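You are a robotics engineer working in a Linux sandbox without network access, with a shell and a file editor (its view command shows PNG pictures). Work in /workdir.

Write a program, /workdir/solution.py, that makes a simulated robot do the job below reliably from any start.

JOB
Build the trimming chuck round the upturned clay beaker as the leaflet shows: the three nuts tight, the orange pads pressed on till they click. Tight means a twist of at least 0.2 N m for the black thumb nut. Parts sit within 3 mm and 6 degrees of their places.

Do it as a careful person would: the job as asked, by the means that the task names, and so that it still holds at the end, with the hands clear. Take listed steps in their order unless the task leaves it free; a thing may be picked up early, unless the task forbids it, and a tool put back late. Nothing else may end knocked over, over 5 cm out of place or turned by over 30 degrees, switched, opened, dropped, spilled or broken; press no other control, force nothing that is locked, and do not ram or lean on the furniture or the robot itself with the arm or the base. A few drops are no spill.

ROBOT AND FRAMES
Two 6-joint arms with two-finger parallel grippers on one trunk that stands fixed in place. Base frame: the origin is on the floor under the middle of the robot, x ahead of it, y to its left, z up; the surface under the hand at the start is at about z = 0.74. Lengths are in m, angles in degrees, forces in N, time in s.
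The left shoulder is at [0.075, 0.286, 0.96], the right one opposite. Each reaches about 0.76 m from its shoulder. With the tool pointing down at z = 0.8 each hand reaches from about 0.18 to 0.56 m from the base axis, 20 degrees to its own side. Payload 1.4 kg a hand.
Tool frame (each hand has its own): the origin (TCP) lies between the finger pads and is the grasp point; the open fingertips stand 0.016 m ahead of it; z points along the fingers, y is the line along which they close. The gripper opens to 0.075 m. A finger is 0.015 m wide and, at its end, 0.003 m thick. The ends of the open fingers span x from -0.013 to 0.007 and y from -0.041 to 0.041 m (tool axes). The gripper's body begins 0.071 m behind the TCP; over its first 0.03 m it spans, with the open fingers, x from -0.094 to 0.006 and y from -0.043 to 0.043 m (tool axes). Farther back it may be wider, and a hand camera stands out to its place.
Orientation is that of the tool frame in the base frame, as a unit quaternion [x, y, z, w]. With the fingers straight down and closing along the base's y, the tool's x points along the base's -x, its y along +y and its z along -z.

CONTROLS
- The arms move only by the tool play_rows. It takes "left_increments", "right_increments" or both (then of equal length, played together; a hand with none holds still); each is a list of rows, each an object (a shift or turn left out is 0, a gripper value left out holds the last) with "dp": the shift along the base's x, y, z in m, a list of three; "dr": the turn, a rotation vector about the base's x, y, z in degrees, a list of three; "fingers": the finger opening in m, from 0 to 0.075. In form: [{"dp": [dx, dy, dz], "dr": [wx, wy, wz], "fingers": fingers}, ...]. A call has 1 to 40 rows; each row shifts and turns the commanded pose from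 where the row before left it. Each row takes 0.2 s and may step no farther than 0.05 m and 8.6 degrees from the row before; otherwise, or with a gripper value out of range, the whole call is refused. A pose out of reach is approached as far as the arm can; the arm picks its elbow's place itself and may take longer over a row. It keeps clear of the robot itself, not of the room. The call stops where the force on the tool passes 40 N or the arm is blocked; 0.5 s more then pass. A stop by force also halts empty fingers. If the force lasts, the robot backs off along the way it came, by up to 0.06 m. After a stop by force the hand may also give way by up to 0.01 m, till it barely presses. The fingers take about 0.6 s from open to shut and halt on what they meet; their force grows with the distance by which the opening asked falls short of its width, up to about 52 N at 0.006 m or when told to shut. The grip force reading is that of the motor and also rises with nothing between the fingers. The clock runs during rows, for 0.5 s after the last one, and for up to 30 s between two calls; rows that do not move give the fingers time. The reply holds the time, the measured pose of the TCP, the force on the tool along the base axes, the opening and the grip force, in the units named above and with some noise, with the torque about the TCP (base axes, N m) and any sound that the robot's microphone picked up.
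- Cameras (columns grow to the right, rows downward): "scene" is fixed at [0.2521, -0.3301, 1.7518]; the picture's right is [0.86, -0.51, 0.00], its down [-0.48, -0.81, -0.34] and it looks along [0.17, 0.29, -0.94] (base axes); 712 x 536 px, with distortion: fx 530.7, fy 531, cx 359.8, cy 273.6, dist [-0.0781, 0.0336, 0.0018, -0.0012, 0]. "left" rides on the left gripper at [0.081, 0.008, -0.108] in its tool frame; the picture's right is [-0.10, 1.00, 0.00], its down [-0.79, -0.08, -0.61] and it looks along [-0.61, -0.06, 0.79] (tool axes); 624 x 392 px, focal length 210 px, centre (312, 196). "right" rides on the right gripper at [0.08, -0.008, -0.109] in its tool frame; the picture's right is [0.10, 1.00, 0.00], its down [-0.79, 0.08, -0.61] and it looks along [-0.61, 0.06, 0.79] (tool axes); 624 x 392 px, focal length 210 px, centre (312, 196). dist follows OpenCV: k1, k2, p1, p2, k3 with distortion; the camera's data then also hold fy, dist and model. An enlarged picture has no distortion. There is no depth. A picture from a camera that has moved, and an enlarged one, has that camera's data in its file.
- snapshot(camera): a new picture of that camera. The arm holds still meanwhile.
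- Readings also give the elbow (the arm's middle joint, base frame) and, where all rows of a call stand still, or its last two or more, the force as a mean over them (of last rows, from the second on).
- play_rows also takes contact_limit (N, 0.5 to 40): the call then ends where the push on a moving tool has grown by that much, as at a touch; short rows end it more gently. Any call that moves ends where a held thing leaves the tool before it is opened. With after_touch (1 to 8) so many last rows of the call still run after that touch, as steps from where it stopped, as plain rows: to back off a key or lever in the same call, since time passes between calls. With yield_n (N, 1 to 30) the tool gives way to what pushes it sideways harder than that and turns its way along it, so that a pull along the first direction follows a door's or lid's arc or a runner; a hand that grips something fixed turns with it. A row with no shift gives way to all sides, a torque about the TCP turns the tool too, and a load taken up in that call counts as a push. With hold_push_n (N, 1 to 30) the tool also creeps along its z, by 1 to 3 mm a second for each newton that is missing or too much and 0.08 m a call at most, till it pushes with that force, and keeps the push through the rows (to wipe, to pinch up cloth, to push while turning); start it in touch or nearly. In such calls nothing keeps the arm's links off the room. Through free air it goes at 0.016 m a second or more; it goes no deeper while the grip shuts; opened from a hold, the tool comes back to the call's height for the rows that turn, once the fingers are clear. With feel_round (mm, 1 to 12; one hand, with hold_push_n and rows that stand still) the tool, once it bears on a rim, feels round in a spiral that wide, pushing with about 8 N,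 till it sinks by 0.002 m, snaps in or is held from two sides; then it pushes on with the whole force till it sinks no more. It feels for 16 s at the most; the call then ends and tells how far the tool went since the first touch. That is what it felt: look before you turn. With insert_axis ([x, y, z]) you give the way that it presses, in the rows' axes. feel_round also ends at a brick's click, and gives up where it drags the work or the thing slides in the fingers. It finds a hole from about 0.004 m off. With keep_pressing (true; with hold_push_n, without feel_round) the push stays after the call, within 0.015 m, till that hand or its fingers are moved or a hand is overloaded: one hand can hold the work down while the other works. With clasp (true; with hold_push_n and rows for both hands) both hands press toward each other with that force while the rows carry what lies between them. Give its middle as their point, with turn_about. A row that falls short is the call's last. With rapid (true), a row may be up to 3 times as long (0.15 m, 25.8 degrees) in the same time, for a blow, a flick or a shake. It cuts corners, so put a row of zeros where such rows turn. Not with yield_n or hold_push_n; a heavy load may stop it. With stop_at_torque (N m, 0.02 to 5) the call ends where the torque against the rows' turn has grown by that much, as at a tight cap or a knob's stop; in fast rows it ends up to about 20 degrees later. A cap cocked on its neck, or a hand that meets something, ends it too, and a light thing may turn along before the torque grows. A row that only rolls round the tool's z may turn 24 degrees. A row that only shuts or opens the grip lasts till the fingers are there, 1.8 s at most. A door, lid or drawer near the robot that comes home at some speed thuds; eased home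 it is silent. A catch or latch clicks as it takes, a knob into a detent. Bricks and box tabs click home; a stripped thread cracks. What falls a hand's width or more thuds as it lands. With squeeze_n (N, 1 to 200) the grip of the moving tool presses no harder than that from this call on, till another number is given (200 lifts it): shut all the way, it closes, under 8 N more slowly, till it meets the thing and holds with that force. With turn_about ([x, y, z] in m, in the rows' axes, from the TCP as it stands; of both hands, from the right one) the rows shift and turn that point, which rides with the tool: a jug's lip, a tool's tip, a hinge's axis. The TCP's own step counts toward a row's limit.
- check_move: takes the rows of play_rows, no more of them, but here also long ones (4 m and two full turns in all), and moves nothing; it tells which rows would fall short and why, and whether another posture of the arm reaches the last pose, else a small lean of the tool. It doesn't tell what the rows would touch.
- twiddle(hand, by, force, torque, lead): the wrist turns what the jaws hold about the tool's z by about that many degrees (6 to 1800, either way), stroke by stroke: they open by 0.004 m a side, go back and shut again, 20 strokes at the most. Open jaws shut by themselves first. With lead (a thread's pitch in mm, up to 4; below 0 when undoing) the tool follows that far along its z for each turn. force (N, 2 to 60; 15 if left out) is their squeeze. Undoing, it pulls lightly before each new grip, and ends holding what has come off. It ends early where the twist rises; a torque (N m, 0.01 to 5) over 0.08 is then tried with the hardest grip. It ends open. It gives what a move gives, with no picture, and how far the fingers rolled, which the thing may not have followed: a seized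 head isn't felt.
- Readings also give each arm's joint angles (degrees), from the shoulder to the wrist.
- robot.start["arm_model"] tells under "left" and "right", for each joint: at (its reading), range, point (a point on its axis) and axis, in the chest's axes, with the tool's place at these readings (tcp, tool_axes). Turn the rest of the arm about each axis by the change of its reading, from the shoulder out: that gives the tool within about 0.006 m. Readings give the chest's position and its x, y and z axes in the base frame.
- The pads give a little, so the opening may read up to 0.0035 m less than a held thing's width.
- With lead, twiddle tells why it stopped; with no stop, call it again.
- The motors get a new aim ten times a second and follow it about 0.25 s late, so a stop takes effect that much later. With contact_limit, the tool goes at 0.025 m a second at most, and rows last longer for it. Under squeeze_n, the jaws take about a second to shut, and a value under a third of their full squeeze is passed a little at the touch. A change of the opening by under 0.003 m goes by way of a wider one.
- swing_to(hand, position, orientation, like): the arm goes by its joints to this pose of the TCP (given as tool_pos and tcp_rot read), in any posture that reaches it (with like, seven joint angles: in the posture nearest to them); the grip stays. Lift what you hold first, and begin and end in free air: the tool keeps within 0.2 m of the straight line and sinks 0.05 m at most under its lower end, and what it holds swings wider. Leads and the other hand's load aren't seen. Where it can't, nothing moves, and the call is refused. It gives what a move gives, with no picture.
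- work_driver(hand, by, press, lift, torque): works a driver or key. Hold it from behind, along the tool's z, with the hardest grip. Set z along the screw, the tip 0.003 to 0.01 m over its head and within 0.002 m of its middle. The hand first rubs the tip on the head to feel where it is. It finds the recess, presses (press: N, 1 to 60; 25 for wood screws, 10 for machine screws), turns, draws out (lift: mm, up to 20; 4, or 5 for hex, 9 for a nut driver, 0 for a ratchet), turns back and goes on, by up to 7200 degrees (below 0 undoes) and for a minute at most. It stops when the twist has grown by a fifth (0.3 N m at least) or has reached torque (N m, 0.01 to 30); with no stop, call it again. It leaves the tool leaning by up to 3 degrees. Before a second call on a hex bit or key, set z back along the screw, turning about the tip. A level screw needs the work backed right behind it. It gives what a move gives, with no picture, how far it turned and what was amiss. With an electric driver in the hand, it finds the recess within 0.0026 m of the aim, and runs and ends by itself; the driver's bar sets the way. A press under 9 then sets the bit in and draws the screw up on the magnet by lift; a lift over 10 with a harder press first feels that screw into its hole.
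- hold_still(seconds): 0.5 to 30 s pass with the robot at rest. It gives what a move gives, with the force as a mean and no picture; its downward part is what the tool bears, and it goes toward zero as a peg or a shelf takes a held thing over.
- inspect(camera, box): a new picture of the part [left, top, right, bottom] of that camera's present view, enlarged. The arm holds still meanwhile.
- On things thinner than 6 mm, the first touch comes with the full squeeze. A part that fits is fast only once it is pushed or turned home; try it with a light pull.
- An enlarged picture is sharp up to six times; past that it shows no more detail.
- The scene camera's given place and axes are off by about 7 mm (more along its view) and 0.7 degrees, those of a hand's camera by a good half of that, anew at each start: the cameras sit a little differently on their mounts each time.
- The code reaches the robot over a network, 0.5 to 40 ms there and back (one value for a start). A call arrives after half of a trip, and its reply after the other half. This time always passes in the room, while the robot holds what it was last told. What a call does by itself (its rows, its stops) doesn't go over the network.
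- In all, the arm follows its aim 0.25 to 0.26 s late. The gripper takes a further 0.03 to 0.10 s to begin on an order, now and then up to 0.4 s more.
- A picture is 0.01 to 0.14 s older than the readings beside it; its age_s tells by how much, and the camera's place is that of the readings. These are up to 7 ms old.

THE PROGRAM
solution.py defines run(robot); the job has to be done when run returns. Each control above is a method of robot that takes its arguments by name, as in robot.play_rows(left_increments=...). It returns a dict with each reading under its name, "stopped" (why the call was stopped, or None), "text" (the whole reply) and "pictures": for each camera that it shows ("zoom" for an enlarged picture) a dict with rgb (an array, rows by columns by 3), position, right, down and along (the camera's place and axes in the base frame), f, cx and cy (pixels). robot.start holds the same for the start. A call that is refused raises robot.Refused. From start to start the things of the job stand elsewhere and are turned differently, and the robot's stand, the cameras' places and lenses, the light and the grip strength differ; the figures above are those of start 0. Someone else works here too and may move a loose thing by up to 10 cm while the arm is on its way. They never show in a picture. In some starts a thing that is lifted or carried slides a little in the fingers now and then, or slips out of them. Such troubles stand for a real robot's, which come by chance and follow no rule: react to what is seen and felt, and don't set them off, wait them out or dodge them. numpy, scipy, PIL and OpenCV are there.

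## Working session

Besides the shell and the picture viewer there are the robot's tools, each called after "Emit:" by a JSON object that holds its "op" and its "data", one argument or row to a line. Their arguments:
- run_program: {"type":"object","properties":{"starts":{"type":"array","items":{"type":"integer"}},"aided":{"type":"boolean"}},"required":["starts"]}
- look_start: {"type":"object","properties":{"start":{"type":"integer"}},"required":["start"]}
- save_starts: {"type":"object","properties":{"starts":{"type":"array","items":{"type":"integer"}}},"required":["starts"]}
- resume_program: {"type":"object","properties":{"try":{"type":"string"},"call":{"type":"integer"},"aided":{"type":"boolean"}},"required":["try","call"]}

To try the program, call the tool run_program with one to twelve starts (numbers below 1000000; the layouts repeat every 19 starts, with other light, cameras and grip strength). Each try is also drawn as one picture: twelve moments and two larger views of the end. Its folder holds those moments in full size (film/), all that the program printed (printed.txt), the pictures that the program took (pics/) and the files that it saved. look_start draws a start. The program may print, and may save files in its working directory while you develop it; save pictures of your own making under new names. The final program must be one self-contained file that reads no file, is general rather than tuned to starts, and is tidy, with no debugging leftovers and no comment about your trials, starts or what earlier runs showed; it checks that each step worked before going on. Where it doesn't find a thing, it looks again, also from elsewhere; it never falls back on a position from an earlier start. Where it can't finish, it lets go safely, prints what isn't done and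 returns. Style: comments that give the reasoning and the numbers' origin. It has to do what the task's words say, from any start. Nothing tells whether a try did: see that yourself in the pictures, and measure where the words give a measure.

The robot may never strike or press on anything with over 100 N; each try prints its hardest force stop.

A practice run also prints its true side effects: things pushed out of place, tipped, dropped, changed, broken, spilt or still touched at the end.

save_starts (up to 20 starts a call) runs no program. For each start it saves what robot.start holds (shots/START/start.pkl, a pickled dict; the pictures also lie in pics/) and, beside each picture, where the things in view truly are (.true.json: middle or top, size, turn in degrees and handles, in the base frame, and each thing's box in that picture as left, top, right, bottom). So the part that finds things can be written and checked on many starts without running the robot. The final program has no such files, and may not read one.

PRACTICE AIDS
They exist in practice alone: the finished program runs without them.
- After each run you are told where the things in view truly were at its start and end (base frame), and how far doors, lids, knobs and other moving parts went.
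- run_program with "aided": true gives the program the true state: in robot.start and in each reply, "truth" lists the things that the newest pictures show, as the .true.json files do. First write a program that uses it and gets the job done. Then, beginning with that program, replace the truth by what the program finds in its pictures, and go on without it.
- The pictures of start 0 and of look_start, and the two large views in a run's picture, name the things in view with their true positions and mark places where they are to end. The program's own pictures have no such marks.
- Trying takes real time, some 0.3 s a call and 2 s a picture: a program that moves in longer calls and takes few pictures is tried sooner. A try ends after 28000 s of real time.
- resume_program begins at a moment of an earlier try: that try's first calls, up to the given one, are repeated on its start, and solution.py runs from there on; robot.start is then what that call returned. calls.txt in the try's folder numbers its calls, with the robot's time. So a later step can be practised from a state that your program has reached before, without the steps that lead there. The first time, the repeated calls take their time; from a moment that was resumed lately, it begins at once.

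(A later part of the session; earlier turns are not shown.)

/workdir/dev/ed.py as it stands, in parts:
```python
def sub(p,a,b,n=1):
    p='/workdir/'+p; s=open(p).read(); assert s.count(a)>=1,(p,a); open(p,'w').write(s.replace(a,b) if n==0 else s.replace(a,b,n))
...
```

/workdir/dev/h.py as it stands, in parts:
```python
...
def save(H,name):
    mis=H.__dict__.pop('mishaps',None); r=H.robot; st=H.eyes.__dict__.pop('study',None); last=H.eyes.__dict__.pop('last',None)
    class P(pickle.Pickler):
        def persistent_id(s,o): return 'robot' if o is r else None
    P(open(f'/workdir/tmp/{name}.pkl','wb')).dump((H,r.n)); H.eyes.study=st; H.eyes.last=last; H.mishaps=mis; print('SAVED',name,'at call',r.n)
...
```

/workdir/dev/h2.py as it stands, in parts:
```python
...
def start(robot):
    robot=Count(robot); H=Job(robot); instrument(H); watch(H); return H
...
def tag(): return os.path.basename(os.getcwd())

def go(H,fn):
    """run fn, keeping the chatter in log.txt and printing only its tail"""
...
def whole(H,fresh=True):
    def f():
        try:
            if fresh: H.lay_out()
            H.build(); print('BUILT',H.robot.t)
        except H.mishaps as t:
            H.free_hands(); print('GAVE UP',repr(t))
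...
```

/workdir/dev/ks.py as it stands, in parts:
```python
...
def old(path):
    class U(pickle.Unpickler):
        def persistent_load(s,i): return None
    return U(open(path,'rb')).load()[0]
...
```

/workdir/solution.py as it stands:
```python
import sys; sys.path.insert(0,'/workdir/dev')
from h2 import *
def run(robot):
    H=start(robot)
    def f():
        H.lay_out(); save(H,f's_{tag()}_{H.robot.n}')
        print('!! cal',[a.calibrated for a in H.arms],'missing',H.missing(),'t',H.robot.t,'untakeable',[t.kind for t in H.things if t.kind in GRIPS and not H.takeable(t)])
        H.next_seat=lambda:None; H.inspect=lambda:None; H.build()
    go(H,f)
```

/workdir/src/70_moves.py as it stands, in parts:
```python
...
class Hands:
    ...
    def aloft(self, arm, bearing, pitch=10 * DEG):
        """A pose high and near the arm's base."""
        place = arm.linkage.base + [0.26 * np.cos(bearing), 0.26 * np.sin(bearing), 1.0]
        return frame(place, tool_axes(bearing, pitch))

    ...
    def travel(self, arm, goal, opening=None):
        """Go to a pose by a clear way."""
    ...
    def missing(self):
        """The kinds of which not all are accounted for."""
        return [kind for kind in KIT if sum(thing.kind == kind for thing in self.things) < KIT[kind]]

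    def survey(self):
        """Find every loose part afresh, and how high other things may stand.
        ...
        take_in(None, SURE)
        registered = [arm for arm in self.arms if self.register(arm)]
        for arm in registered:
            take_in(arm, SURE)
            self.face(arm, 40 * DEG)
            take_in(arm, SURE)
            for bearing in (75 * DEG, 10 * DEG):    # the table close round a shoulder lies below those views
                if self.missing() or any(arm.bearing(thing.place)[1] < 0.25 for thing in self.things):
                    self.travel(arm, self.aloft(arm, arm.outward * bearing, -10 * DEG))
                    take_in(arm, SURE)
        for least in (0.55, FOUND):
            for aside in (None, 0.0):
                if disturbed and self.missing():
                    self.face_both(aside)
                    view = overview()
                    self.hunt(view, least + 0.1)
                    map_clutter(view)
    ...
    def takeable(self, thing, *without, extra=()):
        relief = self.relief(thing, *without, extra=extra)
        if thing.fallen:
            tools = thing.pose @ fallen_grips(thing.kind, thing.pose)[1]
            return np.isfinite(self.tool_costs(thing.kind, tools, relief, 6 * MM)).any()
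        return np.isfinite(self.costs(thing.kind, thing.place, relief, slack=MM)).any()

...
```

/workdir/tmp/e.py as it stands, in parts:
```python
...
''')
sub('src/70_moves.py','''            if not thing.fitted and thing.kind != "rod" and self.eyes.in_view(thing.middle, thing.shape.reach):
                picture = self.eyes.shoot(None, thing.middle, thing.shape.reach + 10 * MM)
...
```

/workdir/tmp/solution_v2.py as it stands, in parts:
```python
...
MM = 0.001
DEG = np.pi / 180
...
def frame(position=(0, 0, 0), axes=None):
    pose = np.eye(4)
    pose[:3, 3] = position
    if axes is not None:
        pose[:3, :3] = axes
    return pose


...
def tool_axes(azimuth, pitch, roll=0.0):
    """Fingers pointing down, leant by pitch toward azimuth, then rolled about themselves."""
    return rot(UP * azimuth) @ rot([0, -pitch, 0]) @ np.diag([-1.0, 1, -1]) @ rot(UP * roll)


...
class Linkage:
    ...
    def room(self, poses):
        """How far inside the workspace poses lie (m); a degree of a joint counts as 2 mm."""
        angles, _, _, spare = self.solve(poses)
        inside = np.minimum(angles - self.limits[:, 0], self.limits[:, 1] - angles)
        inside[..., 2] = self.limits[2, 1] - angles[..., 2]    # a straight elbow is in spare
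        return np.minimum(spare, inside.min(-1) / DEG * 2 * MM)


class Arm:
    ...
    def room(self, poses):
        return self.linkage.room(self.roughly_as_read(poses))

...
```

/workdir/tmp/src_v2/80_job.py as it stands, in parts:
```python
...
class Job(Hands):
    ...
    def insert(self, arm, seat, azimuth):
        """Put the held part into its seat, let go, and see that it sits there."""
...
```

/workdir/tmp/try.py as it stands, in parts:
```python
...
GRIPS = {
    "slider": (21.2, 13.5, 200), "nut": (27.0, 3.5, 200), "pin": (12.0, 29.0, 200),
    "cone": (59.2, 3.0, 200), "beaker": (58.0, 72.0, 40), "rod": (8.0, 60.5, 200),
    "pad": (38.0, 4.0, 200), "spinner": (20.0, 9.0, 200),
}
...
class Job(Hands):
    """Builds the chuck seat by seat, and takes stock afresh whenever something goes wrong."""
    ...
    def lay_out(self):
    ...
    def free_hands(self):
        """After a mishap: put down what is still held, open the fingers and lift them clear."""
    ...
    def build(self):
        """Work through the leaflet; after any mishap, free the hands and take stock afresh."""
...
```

```bash
cd /workdir && cp tmp/solution_v2.py solution.py; cat > /tmp/v.py <<'E'
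import sys; sys.path.insert(0,'/workdir/dev')
from ks import *
H=old('/workdir/tmp/s_051_start200_'+sorted(glob.glob('/workdir/tmp/s_051_start200_*'))[0].split('_')[-1])
a=H.arms[0]; print(a.linkage.limits/DEG)
for pitch in (30,10,0,-5,-10,-20):
    print(pitch,[ (r,z,round(float(a.linkage.room(frame(a.linkage.base+[r,0,z],tool_axes(0,pitch*DEG))))/MM)) for r in (.18,.22,.26,.30) for z in (.97,1.0)])
E
python /tmp/v.py; python dev/mont.py tmp/m.png 2 690 runs/051_start200/M*.png runs/051_start143/M*.png runs/051_start114/M*.png runs/051_start202/M*.png; grep -n "def lay_out" -A10 src/80_job.py; grep -n "def build" -A60 src/80_job.py
```

```text
[[-148.  173.]
 [ -88.  118.]
 [   2.  175.]
 [ -88.   88.]
 [   2.  178.]
 [-118.  118.]]
30 [(0.18, 0.97, 66), (0.18, 1.0, 54), (0.22, 0.97, 78), (0.22, 1.0, 65), (0.26, 0.97, 87), (0.26, 1.0, 73), (0.3, 0.97, 92), (0.3, 1.0, 78)]
10 [(0.18, 0.97, 41), (0.18, 1.0, 27), (0.22, 0.97, 46), (0.22, 1.0, 32), (0.26, 0.97, 48), (0.26, 1.0, 34), (0.3, 0.97, 47), (0.3, 1.0, 34)]
0 [(0.18, 0.97, 28), (0.18, 1.0, 14), (0.22, 0.97, 30), (0.22, 1.0, 16), (0.26, 0.97, 29), (0.26, 1.0, 15), (0.3, 0.97, 25), (0.3, 1.0, 11)]
-5 [(0.18, 0.97, 21), (0.18, 1.0, 8), (0.22, 0.97, 22), (0.22, 1.0, 8), (0.26, 0.97, 20), (0.26, 1.0, 6), (0.3, 0.97, 14), (0.3, 1.0, 0)]
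-10 [(0.18, 0.97, 15), (0.18, 1.0, 1), (0.22, 0.97, 14), (0.22, 1.0, 0), (0.26, 0.97, 10), (0.26, 1.0, -3), (0.3, 0.97, 3), (0.3, 1.0, -11)]
-20 [(0.18, 0.97, 2), (0.18, 1.0, -11), (0.22, 0.97, -1), (0.22, 1.0, -15), (0.26, 0.97, -8), (0.26, 1.0, -22), (0.3, 0.97, -18), (0.3, 1.0, -33)]
101:    def lay_out(self):
102-        self.anchor()
103-        for kind, (guide, *_) in STEPS.items():
104-            below = [seat for seat in self.seats if seat.kind == guide] or [None]
105-            for slot in range(KIT[kind]):
106-                self.seats.append(Seat(kind, slot, self.plate, below[slot % len(below)]))
107-        self.survey()
108-        self.ghosts = [seat.ghost for seat in self.seats]
109-
110-    def look_ahead(self):
111-        """Fetch now, while the plate is still low, what the growing chuck would put out of reach."""
371:    def build(self):
372-        """Work through the leaflet; after any mishap, free the hands and take stock afresh."""
373-        failures, stale = collections.Counter(), False
374-        while True:
375-            step, self.last_move = "taking stock", None
376-            try:
377-                if stale:
378-                    self.free_hands()
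379-                    self.survey()
380-                step = "clearing the way"
381-                if failures[step] < 3:      # it is only a precaution
382-                    self.look_ahead()
383-                while seat := self.next_seat():
384-                    step = str(seat)
385-                    self.check_table()
386-                    if seat.thing is None:
387-                        self.fill(seat)
388-                    if seat.kind == "nut":
389-                        self.tighten(seat)
390-                    seat.done, self.last_move = True, None
391-                    self.failed.clear()
392-                step = "the last look"
393-                return self.inspect()
394-            except self.mishaps as trouble:
395-                print(f"!! {step}: {trouble}")  # DEV
396-                if not isinstance(trouble, Trouble): traceback.print_exc(file=sys.stdout)  # DEV
397-                failures[step] += 1
398-                if failures[step] == TRIES:
399-                    raise Trouble(f"{step}: {trouble}") from trouble
400-                if self.last_move:
401-                    self.failed.append(self.last_move)
402-                stale = True
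403-
404-
405-def run(robot):
406-    job = Job(robot)
407-    try:
408-        job.lay_out()
409-        job.build()
410-    except job.mishaps as trouble:
411-        with contextlib.suppress(*job.mishaps):
412-            job.free_hands()
413-            job.face_both(None)
414-        undone = [str(seat) for seat in job.seats if not seat.done] or ["the check of the whole chuck"]
415-        print(f"Gave up at {trouble}. Not done: {', '.join(undone) if job.seats else 'everything'}.")
416-    else:
417-        print("The chuck is built: the nuts are tight and the pads have clicked.")
```

View /workdir/tmp/m.png

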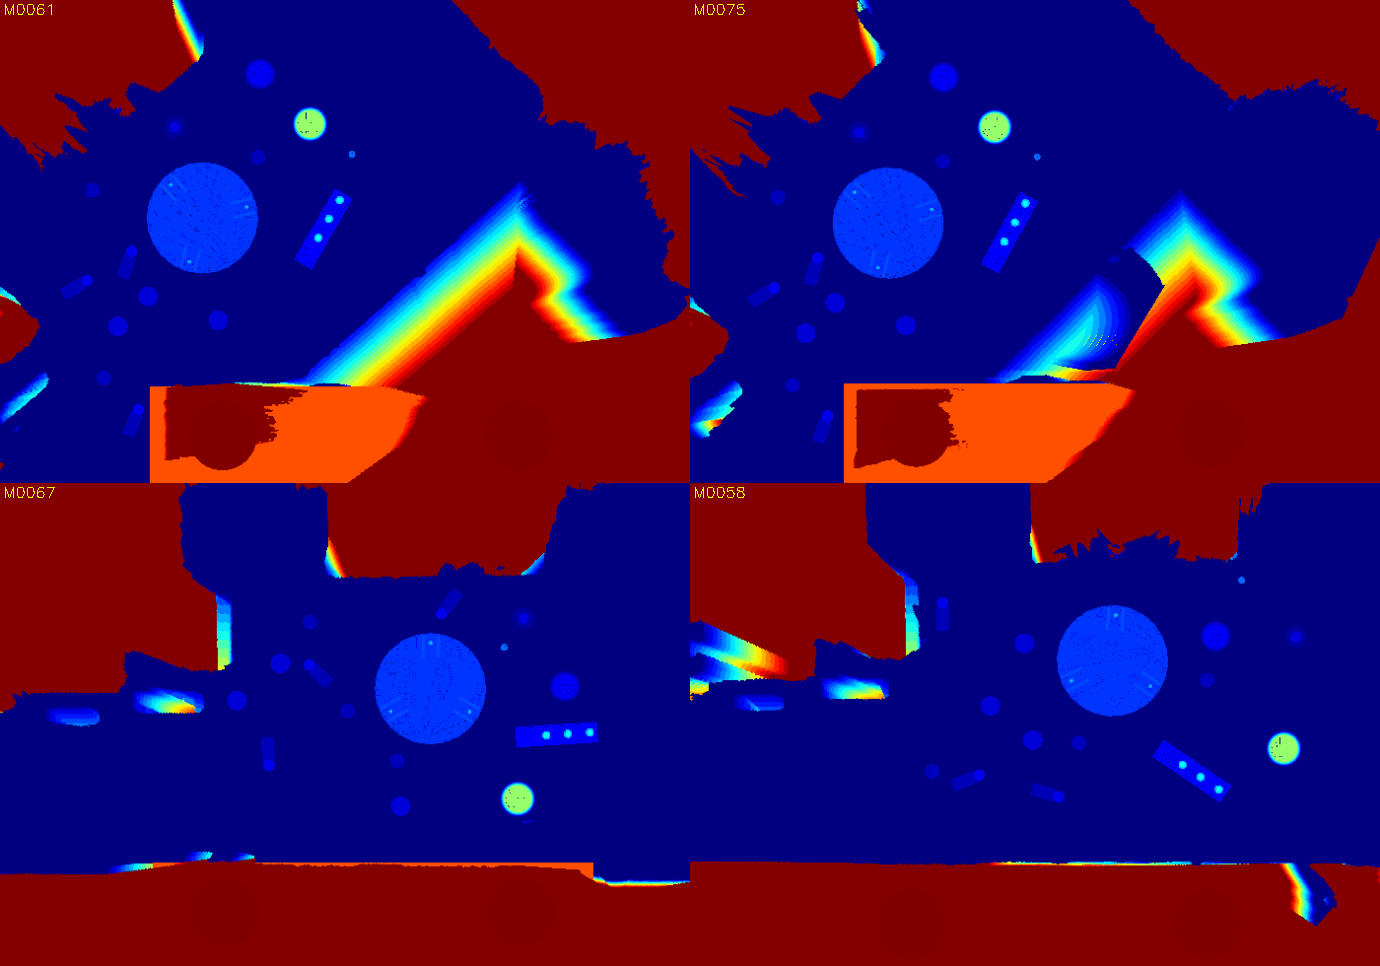

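```bash
cd /workdir && python - <<'E'
import sys; sys.path.insert(0,'dev')
from ed import *
M='src/70_moves.py'; J='src/80_job.py'
sub(M,"self.travel(arm, self.aloft(arm, arm.outward * bearing, -10 * DEG))","self.travel(arm, self.aloft(arm, arm.outward * bearing, pitch=0.0))")
sub(J,"""        self.survey()
        self.ghosts = [seat.ghost for seat in self.seats]
""","""        self.ghosts = [seat.ghost for seat in self.seats]
""")
sub(J,"""    def lay_out(self):
""",'''    def lay_out(self):
        """Find the plate, and from it every seat of the chuck."""
''')
sub(J,"""        failures, stale = collections.Counter(), False
""","""        failures = collections.Counter()
""")
sub(J,"""                if stale:
                    self.free_hands()
                    self.survey()
""","""                if failures:
                    self.free_hands()
                if not self.seats:
                    self.lay_out()
                self.survey()
""")
sub(J,"""                    self.failed.append(self.last_move)
                stale = True
""","""                    self.failed.append(self.last_move)
""")
sub(J,"""        job.lay_out()
        job.build()
""","""        job.build()
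""")
sub('dev/h2.py',"            if fresh: H.lay_out()\n","")
E
python dev/build.py tmp/try.py; cat > dev/stub_ahead.py <<'E'
import sys; sys.path.insert(0,'/workdir/dev')
from h2 import *
def run(robot):
    H=start(robot)
    def nx():
        save(H,f's_{tag()}_{H.robot.n}'); print('!! cal',[a.calibrated for a in H.arms],'missing',H.missing(),'t',H.robot.t,'untakeable',[t.kind for t in H.things if t.kind in GRIPS and not H.takeable(t)])
    def f():
        H.next_seat=nx; H.inspect=lambda:None
        Job.next_seat=lambda s:nx(); Job.inspect=lambda s:None; del H.next_seat,H.inspect
        H.build(); print(); print()
    go(H,f)
E
cp dev/stub_ahead.py solution.py
```

```text
tmp/try.py 2735 lines
undefined []
```

Emit:
{"op": "run_program", "data": {
  "starts": [124,210,211,212,213,214,215,216,217,218,219,220],
  "aided": false
}}

```text
start 124: the program ran to its end; ended at 126 s after 133 calls; force stops 0; side effects: none; picture: runs/052_start124/film.png
truly, at the start (base frame, m): chuck plate middle [0.493, 0.352, 0.77], turned -43.0 degrees; centre pin middle [0.624, 0.051, 0.763], turned 36.0 degrees; centring cone middle [0.785, 0.238, 0.752], turned 75.0 degrees; leather-hard beaker middle [0.684, 0.136, 0.792], turned -94.0 degrees; trimming spinner middle [0.676, 0.409, 0.749], turned 126.0 degrees; chuck slider middle [0.084, 0.486, 0.751], turned 159.0 degrees; chuck rod middle [0.453, 0.119, 0.781], turned -29.0 degrees; chuck slider middle [0.353, 0.603, 0.751], turned 121.0 degrees; chuck rod middle [0.492, 0.097, 0.781], turned -29.0 degrees; chuck slider middle [0.402, 0.501, 0.751], turned 162.0 degrees; chuck rod middle [0.53, 0.075, 0.781], turned -29.0 degrees; black thumb nut middle [0.616, 0.241, 0.747], turned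 -163.0 degrees; chuck pad middle [0.286, 0.318, 0.749], turned -84.0 degrees; black thumb nut middle [0.168, 0.548, 0.747], turned -152.0 degrees; chuck pad middle [0.333, 0.46, 0.749], turned 63.0 degrees; black thumb nut middle [0.546, 0.574, 0.747], turned 117.0 degrees
truly, at the end (base frame, m): chuck plate middle [0.493, 0.352, 0.77], turned -43.0 degrees; centre pin middle [0.624, 0.051, 0.763], turned 36.0 degrees; centring cone middle [0.739, 0.263, 0.752], turned 73.0 degrees; leather-hard beaker middle [0.684, 0.136, 0.792], turned -94.0 degrees; trimming spinner middle [0.676, 0.409, 0.749], turned 126.0 degrees; chuck slider middle [0.084, 0.486, 0.751], turned 159.0 degrees; chuck rod middle [0.453, 0.119, 0.781], turned -29.0 degrees; chuck slider middle [0.353, 0.603, 0.751], turned 121.0 degrees; chuck rod middle [0.492, 0.097, 0.781], turned -29.0 degrees; chuck slider middle [0.249, 0.412, 0.751], turned -89.0 degrees; chuck rod middle [0.53, 0.075, 0.781], turned -29.0 degrees; black thumb nut middle [0.616, 0.241, 0.747], turned -163.0 degrees; chuck pad middle [0.286, 0.318, 0.749], turned -84.0 degrees; black thumb nut middle [0.168, 0.548, 0.747], turned -152.0 degrees; chuck pad middle [0.333, 0.46, 0.749], turned 63.0 degrees; black thumb nut middle [0.546, 0.574, 0.747], turned 117.0 degrees
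!! lost left 0.661 0.824 [-20.2 -16.6  -0.9]
!! lost right 0.706 0.832 [-30.4 -20.3  -1.3]
!! cal [True, True] missing [] t 125.5 untakeable []

start 210: the program ran to its end; ended at 37 s after 57 calls; force stops 0; side effects: none; picture: runs/052_start210/film.png
truly, at the start (base frame, m): chuck plate middle [0.57, -0.101, 0.77], turned -89.0 degrees; centre pin middle [0.546, -0.289, 0.763], turned -7.0 degrees; centring cone middle [0.388, -0.296, 0.752], turned -158.0 degrees; leather-hard beaker middle [0.458, -0.53, 0.792], turned 28.0 degrees; trimming spinner middle [0.738, -0.334, 0.749], turned -63.0 degrees; chuck slider middle [0.356, 0.002, 0.751], turned 71.0 degrees; chuck rod middle [0.475, -0.318, 0.781], turned -90.0 degrees; chuck slider middle [0.643, 0.157, 0.751], turned 60.0 degrees; chuck rod middle [0.475, -0.362, 0.781], turned -90.0 degrees; chuck slider middle [0.48, 0.23, 0.751], turned 116.0 degrees; chuck rod middle [0.475, -0.406, 0.781], turned -90.0 degrees; black thumb nut middle [0.685, 0.058, 0.747], turned 74.0 degrees; chuck pad middle [0.726, -0.21, 0.749], turned 154.0 degrees; black thumb nut middle [0.392, -0.083, 0.747], turned 104.0 degrees; chuck pad middle [0.315, 0.157, 0.749], turned -107.0 degrees; black thumb nut middle [0.449, 0.12, 0.747], turned -84.0 degrees
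truly, at the end (base frame, m): chuck plate middle [0.57, -0.101, 0.77], turned -89.0 degrees; centre pin middle [0.546, -0.289, 0.763], turned -7.0 degrees; centring cone middle [0.388, -0.296, 0.752], turned -158.0 degrees; leather-hard beaker middle [0.458, -0.53, 0.792], turned 28.0 degrees; trimming spinner middle [0.738, -0.334, 0.749], turned -63.0 degrees; chuck slider middle [0.356, 0.002, 0.751], turned 71.0 degrees; chuck rod middle [0.475, -0.318, 0.781], turned -90.0 degrees; chuck slider middle [0.643, 0.157, 0.751], turned 60.0 degrees; chuck rod middle [0.475, -0.362, 0.781], turned -90.0 degrees; chuck slider middle [0.48, 0.23, 0.751], turned 116.0 degrees; chuck rod middle [0.475, -0.406, 0.781], turned -90.0 degrees; black thumb nut middle [0.685, 0.058, 0.747], turned 74.0 degrees; chuck pad middle [0.726, -0.21, 0.749], turned 154.0 degrees; black thumb nut middle [0.392, -0.083, 0.747], turned 104.0 degrees; chuck pad middle [0.315, 0.157, 0.749], turned -107.0 degrees; black thumb nut middle [0.449, 0.12, 0.747], turned -84.0 degrees
!! lost left 0.905 0.947 [-2.4 -8.4  3.3]
!! cal [True, True] missing [] t 36.9 untakeable []

start 211: the program ran to its end; ended at 44 s after 62 calls; force stops 0; side effects: none; picture: runs/052_start211/film.png
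truly, at the start (base frame, m): chuck plate middle [0.576, -0.122, 0.77], turned -85.0 degrees; centre pin middle [0.457, -0.279, 0.763], turned -141.0 degrees; centring cone middle [0.392, -0.129, 0.752], turned -123.0 degrees; leather-hard beaker middle [0.527, -0.447, 0.792], turned 33.0 degrees; trimming spinner middle [0.546, -0.361, 0.749], turned 91.0 degrees; chuck slider middle [0.392, 0.047, 0.751], turned -25.0 degrees; chuck rod middle [0.358, -0.302, 0.781], turned -82.0 degrees; chuck slider middle [0.713, 0.231, 0.751], turned -21.0 degrees; chuck rod middle [0.364, -0.346, 0.781], turned -82.0 degrees; chuck slider middle [0.402, 0.13, 0.751], turned -2.0 degrees; chuck rod middle [0.37, -0.389, 0.781], turned -82.0 degrees; black thumb nut middle [0.304, -0.12, 0.747], turned 151.0 degrees; chuck pad middle [0.427, 0.191, 0.749], turned 105.0 degrees; black thumb nut middle [0.298, 0.232, 0.747], turned -95.0 degrees; chuck pad middle [0.544, 0.235, 0.749], turned -104.0 degrees; black thumb nut middle [0.28, -0.006, 0.747], turned 100.0 degrees
truly, at the end (base frame, m): chuck plate middle [0.576, -0.122, 0.77], turned -85.0 degrees; centre pin middle [0.457, -0.279, 0.763], turned -141.0 degrees; centring cone middle [0.392, -0.129, 0.752], turned -123.0 degrees; leather-hard beaker middle [0.527, -0.447, 0.792], turned 33.0 degrees; trimming spinner middle [0.546, -0.361, 0.749], turned 91.0 degrees; chuck slider middle [0.392, 0.047, 0.751], turned -25.0 degrees; chuck rod middle [0.358, -0.302, 0.781], turned -82.0 degrees; chuck slider middle [0.713, 0.231, 0.751], turned -21.0 degrees; chuck rod middle [0.364, -0.346, 0.781], turned -82.0 degrees; chuck slider middle [0.402, 0.13, 0.751], turned -2.0 degrees; chuck rod middle [0.37, -0.389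, 0.781], turned -82.0 degrees; black thumb nut middle [0.304, -0.12, 0.747], turned 151.0 degrees; chuck pad middle [0.427, 0.191, 0.749], turned 105.0 degrees; black thumb nut middle [0.298, 0.232, 0.747], turned -95.0 degrees; chuck pad middle [0.544, 0.235, 0.749], turned -104.0 degrees; black thumb nut middle [0.28, -0.006, 0.747], turned 100.0 degrees
!! cal [True, True] missing [] t 44.5 untakeable []

start 212: the program ran to its end; ended at 57 s after 128 calls; force stops 0; side effects: none; picture: runs/052_start212/film.png
truly, at the start (base frame, m): chuck plate middle [0.571, -0.107, 0.77], turned -87.0 degrees; centre pin middle [0.4, -0.164, 0.763], turned 34.0 degrees; centring cone middle [0.653, -0.34, 0.752], turned 137.0 degrees; leather-hard beaker middle [0.278, -0.363, 0.792], turned -147.0 degrees; trimming spinner middle [0.621, -0.439, 0.749], turned -170.0 degrees; chuck slider middle [0.267, -0.04, 0.751], turned -79.0 degrees; chuck rod middle [0.491, -0.311, 0.781], turned -68.0 degrees; chuck slider middle [0.664, 0.107, 0.751], turned -89.0 degrees; chuck rod middle [0.508, -0.352, 0.781], turned -68.0 degrees; chuck slider middle [0.289, 0.064, 0.751], turned 145.0 degrees; chuck rod middle [0.524, -0.392, 0.781], turned -68.0 degrees; black thumb nut middle [0.384, -0.249, 0.747], turned 132.0 degrees; chuck pad middle [0.526, 0.181, 0.749], turned 13.0 degrees; black thumb nut middle [0.322, -0.021, 0.747], turned -109.0 degrees; chuck pad middle [0.385, -0.089, 0.749], turned -79.0 degrees; black thumb nut middle [0.607, 0.08, 0.747], turned 75.0 degrees
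truly, at the end (base frame, m): chuck plate middle [0.571, -0.107, 0.77], turned -87.0 degrees; centre pin middle [0.4, -0.164, 0.763], turned 34.0 degrees; centring cone middle [0.653, -0.34, 0.752], turned 137.0 degrees; leather-hard beaker middle [0.278, -0.363, 0.792], turned -147.0 degrees; trimming spinner middle [0.621, -0.439, 0.749], turned -170.0 degrees; chuck slider middle [0.267, -0.04, 0.751], turned -79.0 degrees; chuck rod middle [0.491, -0.311, 0.781], turned -68.0 degrees; chuck slider middle [0.664, 0.107, 0.751], turned -89.0 degrees; chuck rod middle [0.508, -0.352, 0.781], turned -68.0 degrees; chuck slider middle [0.289, 0.064, 0.751], turned 145.0 degrees; chuck rod middle [0.524, -0.392, 0.781], turned -68.0 degrees; black thumb nut middle [0.384, -0.249, 0.747], turned 132.0 degrees; chuck pad middle [0.526, 0.181, 0.749], turned 13.0 degrees; black thumb nut middle [0.322, -0.021, 0.747], turned -109.0 degrees; chuck pad middle [0.385, -0.089, 0.749], turned -79.0 degrees; black thumb nut middle [0.607, 0.08, 0.747], turned 75.0 degrees
!! cal [True, True] missing [] t 57.2 untakeable []

start 213: the program ran to its end; ended at 46 s after 64 calls; force stops 0; side effects: none; picture: runs/052_start213/film.png
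truly, at the start (base frame, m): chuck plate middle [0.435, -0.159, 0.77], turned -175.0 degrees; centre pin middle [0.262, -0.393, 0.763], turned -153.0 degrees; centring cone middle [0.587, -0.43, 0.752], turned 58.0 degrees; leather-hard beaker middle [0.613, -0.539, 0.792], turned 162.0 degrees; trimming spinner middle [0.625, -0.21, 0.749], turned -54.0 degrees; chuck slider middle [0.332, 0.024, 0.751], turned 161.0 degrees; chuck rod middle [0.441, -0.371, 0.781], turned -92.0 degrees; chuck slider middle [0.694, -0.07, 0.751], turned -79.0 degrees; chuck rod middle [0.439, -0.415, 0.781], turned -92.0 degrees; chuck slider middle [0.625, 0.071, 0.751], turned 49.0 degrees; chuck rod middle [0.438, -0.459, 0.781], turned -92.0 degrees; black thumb nut middle [0.453, 0.123, 0.747], turned 176.0 degrees; chuck pad middle [0.587, 0.181, 0.749], turned 156.0 degrees; black thumb nut middle [0.604, -0.001, 0.747], turned -105.0 degrees; chuck pad middle [0.401, 0.238, 0.749], turned -130.0 degrees; black thumb nut middle [0.418, 0.026, 0.747], turned 156.0 degrees
truly, at the end (base frame, m): chuck plate middle [0.435, -0.159, 0.77], turned -175.0 degrees; centre pin middle [0.262, -0.393, 0.763], turned -153.0 degrees; centring cone middle [0.587, -0.43, 0.752], turned 58.0 degrees; leather-hard beaker middle [0.613, -0.539, 0.792], turned 162.0 degrees; trimming spinner middle [0.625, -0.21, 0.749], turned -54.0 degrees; chuck slider middle [0.332, 0.024, 0.751], turned 161.0 degrees; chuck rod middle [0.441, -0.371, 0.781], turned -92.0 degrees; chuck slider middle [0.694, -0.07, 0.751], turned -79.0 degrees; chuck rod middle [0.439, -0.415, 0.781], turned -92.0 degrees; chuck slider middle [0.625, 0.071, 0.751], turned 49.0 degrees; black thumb nut middle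 [0.453, 0.123, 0.747], turned 176.0 degrees; chuck pad middle [0.587, 0.181, 0.749], turned 156.0 degrees; black thumb nut middle [0.604, -0.001, 0.747], turned -105.0 degrees; chuck pad middle [0.401, 0.238, 0.749], turned -130.0 degrees; black thumb nut middle [0.418, 0.026, 0.747], turned 156.0 degrees; chuck pad middle [0.522, 0.055, 0.749], turned -6.0 degrees
!! lost right 0.779 0.887 [-7.2  4.4 -2.9]
!! cal [True, True] missing [] t 45.5 untakeable []

start 214: the program ran to its end; ended at 61 s after 202 calls; force stops 0; side effects: none; picture: runs/052_start214/film.png
truly, at the start (base frame, m): chuck plate middle [0.513, -0.115, 0.77], turned -90.0 degrees; centre pin middle [0.475, -0.383, 0.763], turned -161.0 degrees; centring cone middle [0.54, -0.285, 0.752], turned -119.0 degrees; leather-hard beaker middle [0.594, -0.396, 0.792], turned 177.0 degrees; trimming spinner middle [0.324, -0.135, 0.749], turned -52.0 degrees; chuck slider middle [0.481, 0.058, 0.751], turned -107.0 degrees; chuck rod middle [0.384, -0.352, 0.781], turned -124.0 degrees; chuck slider middle [0.401, 0.18, 0.751], turned -179.0 degrees; chuck rod middle [0.359, -0.388, 0.781], turned -124.0 degrees; chuck slider middle [0.285, -0.044, 0.751], turned 143.0 degrees; chuck rod middle [0.334, -0.425, 0.781], turned -124.0 degrees; black thumb nut middle [0.666, -0.038, 0.747], turned 153.0 degrees; chuck pad middle [0.624, 0.131, 0.749], turned -169.0 degrees; black thumb nut middle [0.369, -0.018, 0.747], turned 11.0 degrees; chuck pad middle [0.607, 0.222, 0.749], turned -9.0 degrees; black thumb nut middle [0.562, 0.117, 0.747], turned 7.0 degrees
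truly, at the end (base frame, m): chuck plate middle [0.513, -0.115, 0.77], turned -90.0 degrees; centre pin middle [0.475, -0.383, 0.763], turned -161.0 degrees; centring cone middle [0.54, -0.285, 0.752], turned -119.0 degrees; leather-hard beaker middle [0.594, -0.396, 0.792], turned 177.0 degrees; trimming spinner middle [0.324, -0.135, 0.749], turned -52.0 degrees; chuck slider middle [0.481, 0.058, 0.751], turned -107.0 degrees; chuck rod middle [0.384, -0.352, 0.781], turned -124.0 degrees; chuck slider middle [0.401, 0.18, 0.751], turned -179.0 degrees; chuck rod middle [0.359, -0.388, 0.781], turned -124.0 degrees; chuck slider middle [0.285, -0.044, 0.751], turned 143.0 degrees; chuck rod middle [0.334, -0.425, 0.781], turned -124.0 degrees; black thumb nut middle [0.666, -0.038, 0.747], turned 153.0 degrees; chuck pad middle [0.624, 0.131, 0.749], turned -169.0 degrees; black thumb nut middle [0.369, -0.018, 0.747], turned 11.0 degrees; chuck pad middle [0.607, 0.222, 0.749], turned -9.0 degrees; black thumb nut middle [0.562, 0.117, 0.747], turned 7.0 degrees
!! lost left 0.738 0.824 [ 17.  -17.6  -3.2]
!! cal [True, True] missing [] t 61.0 untakeable []

start 215: the program ran to its end; ended at 45 s after 62 calls; force stops 0; side effects: none; picture: runs/052_start215/film.png
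truly, at the start (base frame, m): chuck plate middle [0.583, -0.164, 0.77], turned 4.0 degrees; centre pin middle [0.541, -0.351, 0.763], turned -8.0 degrees; centring cone middle [0.407, -0.184, 0.752], turned 14.0 degrees; leather-hard beaker middle [0.398, -0.418, 0.792], turned 105.0 degrees; trimming spinner middle [0.504, -0.586, 0.749], turned -58.0 degrees; chuck slider middle [0.352, 0.117, 0.751], turned 89.0 degrees; chuck rod middle [0.304, -0.243, 0.781], turned -104.0 degrees; chuck slider middle [0.572, 0.113, 0.751], turned 116.0 degrees; chuck rod middle [0.294, -0.285, 0.781], turned -104.0 degrees; chuck slider middle [0.285, -0.067, 0.751], turned -4.0 degrees; chuck rod middle [0.284, -0.328, 0.781], turned -104.0 degrees; black thumb nut middle [0.329, 0.038, 0.747], turned -129.0 degrees; chuck pad middle [0.644, 0.021, 0.749], turned 1.0 degrees; black thumb nut middle [0.4, -0.093, 0.747], turned -85.0 degrees; chuck pad middle [0.677, 0.168, 0.749], turned 174.0 degrees; black thumb nut middle [0.556, 0.031, 0.747], turned -27.0 degrees
truly, at the end (base frame, m): chuck plate middle [0.583, -0.164, 0.77], turned 4.0 degrees; centre pin middle [0.541, -0.351, 0.763], turned -8.0 degrees; centring cone middle [0.407, -0.184, 0.752], turned 14.0 degrees; leather-hard beaker middle [0.398, -0.418, 0.792], turned 105.0 degrees; trimming spinner middle [0.504, -0.586, 0.749], turned -58.0 degrees; chuck slider middle [0.352, 0.117, 0.751], turned 89.0 degrees; chuck rod middle [0.304, -0.243, 0.781], turned -104.0 degrees; chuck slider middle [0.572, 0.113, 0.751], turned 116.0 degrees; chuck rod middle [0.294, -0.285, 0.781], turned -104.0 degrees; chuck slider middle [0.285, -0.067, 0.751], turned -4.0 degrees; chuck rod middle [0.284, -0.328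, 0.781], turned -104.0 degrees; black thumb nut middle [0.329, 0.038, 0.747], turned -129.0 degrees; chuck pad middle [0.644, 0.021, 0.749], turned 1.0 degrees; black thumb nut middle [0.4, -0.093, 0.747], turned -85.0 degrees; chuck pad middle [0.677, 0.168, 0.749], turned 174.0 degrees; black thumb nut middle [0.556, 0.031, 0.747], turned -27.0 degrees
!! cal [True, True] missing [] t 44.8 untakeable []

start 216: the program ran to its end; ended at 95 s after 90 calls; force stops 0; side effects: none; picture: runs/052_start216/film.png
truly, at the start (base frame, m): chuck plate middle [0.513, -0.165, 0.77], turned -90.0 degrees; centre pin middle [0.346, -0.295, 0.763], turned 102.0 degrees; centring cone middle [0.423, -0.589, 0.752], turned 93.0 degrees; leather-hard beaker middle [0.332, -0.416, 0.792], turned 73.0 degrees; trimming spinner middle [0.671, -0.386, 0.749], turned 113.0 degrees; chuck slider middle [0.487, 0.122, 0.751], turned 92.0 degrees; chuck rod middle [0.484, -0.428, 0.781], turned -113.0 degrees; chuck slider middle [0.683, -0.272, 0.751], turned -78.0 degrees; chuck rod middle [0.467, -0.469, 0.781], turned -113.0 degrees; chuck slider middle [0.454, 0.026, 0.751], turned 141.0 degrees; chuck rod middle [0.45, -0.51, 0.781], turned -113.0 degrees; black thumb nut middle [0.329, -0.075, 0.747], turned 175.0 degrees; chuck pad middle [0.621, 0.066, 0.749], turned 154.0 degrees; black thumb nut middle [0.313, -0.183, 0.747], turned -119.0 degrees; chuck pad middle [0.656, 0.156, 0.749], turned -75.0 degrees; black thumb nut middle [0.593, 0.147, 0.747], turned 8.0 degrees
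truly, at the end (base frame, m): chuck plate middle [0.513, -0.165, 0.77], turned -90.0 degrees; centre pin middle [0.346, -0.295, 0.763], turned 102.0 degrees; centring cone middle [0.423, -0.589, 0.752], turned 93.0 degrees; leather-hard beaker middle [0.332, -0.416, 0.792], turned 73.0 degrees; trimming spinner middle [0.671, -0.386, 0.749], turned 113.0 degrees; chuck slider middle [0.487, 0.122, 0.751], turned 92.0 degrees; chuck rod middle [0.484, -0.428, 0.781], turned -113.0 degrees; chuck slider middle [0.683, -0.272, 0.751], turned -78.0 degrees; chuck rod middle [0.467, -0.469, 0.781], turned -113.0 degrees; chuck slider middle [0.346, 0.029, 0.751], turned 104.0 degrees; chuck rod middle [0.45, -0.51, 0.781], turned -113.0 degrees; black thumb nut middle [0.329, -0.075, 0.747], turned 175.0 degrees; chuck pad middle [0.621, 0.066, 0.749], turned 154.0 degrees; black thumb nut middle [0.313, -0.183, 0.747], turned -119.0 degrees; chuck pad middle [0.656, 0.156, 0.749], turned -75.0 degrees; black thumb nut middle [0.593, 0.147, 0.747], turned 8.0 degrees
!! cal [True, True] missing [] t 95.3 untakeable []

start 217: the program ran to its end; ended at 127 s after 171 calls; force stops 0; side effects: none; picture: runs/052_start217/film.png
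truly, at the start (base frame, m): chuck plate middle [0.497, -0.137, 0.77], turned -90.0 degrees; centre pin middle [0.592, -0.422, 0.763], turned 131.0 degrees; centring cone middle [0.518, -0.391, 0.752], turned 170.0 degrees; leather-hard beaker middle [0.651, -0.34, 0.792], turned -47.0 degrees; trimming spinner middle [0.314, -0.297, 0.749], turned 130.0 degrees; chuck slider middle [0.714, 0.113, 0.751], turned -122.0 degrees; chuck rod middle [0.425, -0.359, 0.781], turned -101.0 degrees; chuck slider middle [0.324, -0.072, 0.751], turned 36.0 degrees; chuck rod middle [0.417, -0.403, 0.781], turned -101.0 degrees; chuck slider middle [0.431, 0.108, 0.751], turned -21.0 degrees; chuck rod middle [0.408, -0.446, 0.781], turned -101.0 degrees; black thumb nut middle [0.66, -0.239, 0.747], turned -14.0 degrees; chuck pad middle [0.528, 0.061, 0.749], turned -79.0 degrees; black thumb nut middle [0.501, 0.222, 0.747], turned 84.0 degrees; chuck pad middle [0.573, 0.143, 0.749], turned 116.0 degrees; black thumb nut middle [0.294, 0.083, 0.747], turned 144.0 degrees
truly, at the end (base frame, m): chuck plate middle [0.497, -0.137, 0.77], turned -90.0 degrees; centre pin middle [0.592, -0.422, 0.763], turned 131.0 degrees; centring cone middle [0.518, -0.391, 0.752], turned 170.0 degrees; leather-hard beaker middle [0.651, -0.34, 0.792], turned -47.0 degrees; trimming spinner middle [0.314, -0.297, 0.749], turned 130.0 degrees; chuck slider middle [0.714, 0.113, 0.751], turned -122.0 degrees; chuck rod middle [0.425, -0.359, 0.781], turned -101.0 degrees; chuck slider middle [0.337, 0.166, 0.751], turned 89.0 degrees; chuck rod middle [0.417, -0.403, 0.781], turned -101.0 degrees; chuck slider middle [0.431, 0.108, 0.751], turned -21.0 degrees; chuck rod middle [0.408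, -0.446, 0.781], turned -101.0 degrees; black thumb nut middle [0.66, -0.239, 0.747], turned -14.0 degrees; chuck pad middle [0.528, 0.061, 0.749], turned -79.0 degrees; chuck pad middle [0.573, 0.143, 0.749], turned 116.0 degrees; black thumb nut middle [0.294, 0.083, 0.747], turned 144.0 degrees; chuck pad middle [0.647, -0.011, 0.749], turned 6.0 degrees
!! lost left 0.755 0.804 [  1.5 -11.7  -0.2]
!! cal [True, True] missing [] t 127.2 untakeable []

start 218: the program ran to its end; ended at 38 s after 59 calls; force stops 0; side effects: none; picture: runs/052_start218/film.png
truly, at the start (base frame, m): chuck plate middle [0.503, -0.166, 0.77], turned -96.0 degrees; centre pin middle [0.552, -0.322, 0.763], turned 54.0 degrees; centring cone middle [0.663, -0.379, 0.752], turned -72.0 degrees; leather-hard beaker middle [0.539, -0.474, 0.792], turned 75.0 degrees; trimming spinner middle [0.523, -0.561, 0.749], turned 105.0 degrees; chuck slider middle [0.407, 0.072, 0.751], turned -10.0 degrees; chuck rod middle [0.4, -0.383, 0.781], turned -106.0 degrees; chuck slider middle [0.325, -0.194, 0.751], turned -106.0 degrees; chuck rod middle [0.388, -0.425, 0.781], turned -106.0 degrees; chuck slider middle [0.53, 0.097, 0.751], turned 152.0 degrees; chuck rod middle [0.376, -0.467, 0.781], turned -106.0 degrees; black thumb nut middle [0.397, 0.139, 0.747], turned 90.0 degrees; chuck pad middle [0.617, 0.004, 0.749], turned 93.0 degrees; black thumb nut middle [0.389, 0.207, 0.747], turned -62.0 degrees; chuck pad middle [0.671, -0.151, 0.749], turned -96.0 degrees; black thumb nut middle [0.701, 0.077, 0.747], turned 128.0 degrees
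truly, at the end (base frame, m): chuck plate middle [0.503, -0.166, 0.77], turned -96.0 degrees; centre pin middle [0.552, -0.322, 0.763], turned 54.0 degrees; centring cone middle [0.663, -0.379, 0.752], turned -72.0 degrees; leather-hard beaker middle [0.539, -0.474, 0.792], turned 75.0 degrees; trimming spinner middle [0.523, -0.561, 0.749], turned 105.0 degrees; chuck slider middle [0.407, 0.072, 0.751], turned -10.0 degrees; chuck rod middle [0.4, -0.383, 0.781], turned -106.0 degrees; chuck slider middle [0.325, -0.194, 0.751], turned -106.0 degrees; chuck rod middle [0.388, -0.425, 0.781], turned -106.0 degrees; chuck slider middle [0.53, 0.097, 0.751], turned 152.0 degrees; chuck rod middle [0.376, -0.467, 0.781], turned -106.0 degrees; black thumb nut middle [0.397, 0.139, 0.747], turned 90.0 degrees; chuck pad middle [0.617, 0.004, 0.749], turned 93.0 degrees; black thumb nut middle [0.389, 0.207, 0.747], turned -62.0 degrees; chuck pad middle [0.671, -0.151, 0.749], turned -96.0 degrees; black thumb nut middle [0.701, 0.077, 0.747], turned 128.0 degrees
!! lost right 0.693 0.845 [11.3 23.2 -1.3]
!! cal [True, True] missing [] t 38.0 untakeable []

start 219: the program ran to its end; ended at 125 s after 109 calls; force stops 0; side effects: none; picture: runs/052_start219/film.png
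truly, at the start (base frame, m): chuck plate middle [0.493, 0.352, 0.77], turned -43.0 degrees; centre pin middle [0.624, 0.051, 0.763], turned 36.0 degrees; centring cone middle [0.785, 0.238, 0.752], turned 75.0 degrees; leather-hard beaker middle [0.684, 0.136, 0.792], turned -94.0 degrees; trimming spinner middle [0.676, 0.409, 0.749], turned 126.0 degrees; chuck slider middle [0.084, 0.486, 0.751], turned 159.0 degrees; chuck rod middle [0.453, 0.119, 0.781], turned -29.0 degrees; chuck slider middle [0.353, 0.603, 0.751], turned 121.0 degrees; chuck rod middle [0.492, 0.097, 0.781], turned -29.0 degrees; chuck slider middle [0.402, 0.501, 0.751], turned 162.0 degrees; chuck rod middle [0.53, 0.075, 0.781], turned -29.0 degrees; black thumb nut middle [0.616, 0.241, 0.747], turned -163.0 degrees; chuck pad middle [0.286, 0.318, 0.749], turned -84.0 degrees; black thumb nut middle [0.168, 0.548, 0.747], turned -152.0 degrees; chuck pad middle [0.333, 0.46, 0.749], turned 63.0 degrees; black thumb nut middle [0.546, 0.574, 0.747], turned 117.0 degrees
truly, at the end (base frame, m): chuck plate middle [0.493, 0.352, 0.77], turned -43.0 degrees; centre pin middle [0.624, 0.051, 0.763], turned 36.0 degrees; centring cone middle [0.733, 0.255, 0.752], turned 80.0 degrees; leather-hard beaker middle [0.684, 0.136, 0.792], turned -94.0 degrees; trimming spinner middle [0.676, 0.409, 0.749], turned 126.0 degrees; chuck slider middle [0.084, 0.486, 0.751], turned 159.0 degrees; chuck rod middle [0.453, 0.119, 0.781], turned -29.0 degrees; chuck slider middle [0.353, 0.603, 0.751], turned 121.0 degrees; chuck rod middle [0.492, 0.097, 0.781], turned -29.0 degrees; chuck slider middle [0.273, 0.404, 0.751], turned -50.0 degrees; chuck rod middle [0.53, 0.075, 0.781], turned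 -29.0 degrees; black thumb nut middle [0.616, 0.241, 0.747], turned -163.0 degrees; chuck pad middle [0.286, 0.318, 0.749], turned -84.0 degrees; black thumb nut middle [0.168, 0.548, 0.747], turned -152.0 degrees; chuck pad middle [0.333, 0.46, 0.749], turned 63.0 degrees; black thumb nut middle [0.546, 0.574, 0.747], turned 117.0 degrees
!! lost left 0.665 0.945 [-19.1  -3.6  -2. ]
!! cal [True, True] missing [] t 125.3 untakeable []

start 220: the program ran to its end; ended at 58 s after 178 calls; force stops 0; side effects: none; picture: runs/052_start220/film.png
truly, at the start (base frame, m): chuck plate middle [0.529, -0.159, 0.77], turned -93.0 degrees; centre pin middle [0.391, -0.332, 0.763], turned -113.0 degrees; centring cone middle [0.325, -0.485, 0.752], turned -57.0 degrees; leather-hard beaker middle [0.585, -0.535, 0.792], turned -40.0 degrees; trimming spinner middle [0.301, -0.268, 0.749], turned -81.0 degrees; chuck slider middle [0.307, -0.128, 0.751], turned -133.0 degrees; chuck rod middle [0.455, -0.384, 0.781], turned -99.0 degrees; chuck slider middle [0.509, 0.097, 0.751], turned 101.0 degrees; chuck rod middle [0.447, -0.427, 0.781], turned -99.0 degrees; chuck slider middle [0.298, 0.047, 0.751], turned 157.0 degrees; chuck rod middle [0.44, -0.471, 0.781], turned -99.0 degrees; black thumb nut middle [0.308, -0.046, 0.747], turned 174.0 degrees; chuck pad middle [0.54, 0.171, 0.749], turned 88.0 degrees; black thumb nut middle [0.475, 0.007, 0.747], turned 40.0 degrees; chuck pad middle [0.606, 0.1, 0.749], turned -87.0 degrees; black thumb nut middle [0.376, 0.015, 0.747], turned 153.0 degrees
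truly, at the end (base frame, m): chuck plate middle [0.529, -0.159, 0.77], turned -93.0 degrees; centre pin middle [0.391, -0.332, 0.763], turned -113.0 degrees; centring cone middle [0.325, -0.485, 0.752], turned -57.0 degrees; leather-hard beaker middle [0.585, -0.535, 0.792], turned -40.0 degrees; trimming spinner middle [0.301, -0.268, 0.749], turned -81.0 degrees; chuck slider middle [0.307, -0.128, 0.751], turned -133.0 degrees; chuck rod middle [0.455, -0.384, 0.781], turned -99.0 degrees; chuck slider middle [0.509, 0.097, 0.751], turned 101.0 degrees; chuck rod middle [0.447, -0.427, 0.781], turned -99.0 degrees; chuck slider middle [0.298, 0.047, 0.751], turned 157.0 degrees; black thumb nut middle [0.308, -0.046, 0.747], turned 174.0 degrees; chuck pad middle [0.54, 0.171, 0.749], turned 88.0 degrees; black thumb nut middle [0.475, 0.007, 0.747], turned 40.0 degrees; chuck pad middle [0.606, 0.1, 0.749], turned -87.0 degrees; black thumb nut middle [0.376, 0.015, 0.747], turned 153.0 degrees; chuck pad middle [0.627, 0.008, 0.749], turned 1.0 degrees
!! cal [True, True] missing [] t 58.5 untakeable []
```

```bash
cd /workdir && python dev/build.py && cp solution.py tmp/solution_v3.py && wc -l solution.py && python -c "import ast;ast.parse(open('solution.py').read())" && ls runs | tail -5; df -h /workdir | tail -1
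```

```text
/workdir/solution.py 2735 lines
undefined []
2734 solution.py
052_start216
052_start217
052_start218
052_start219
052_start220
/dev/vda        252G   39G   44G  47% /
```

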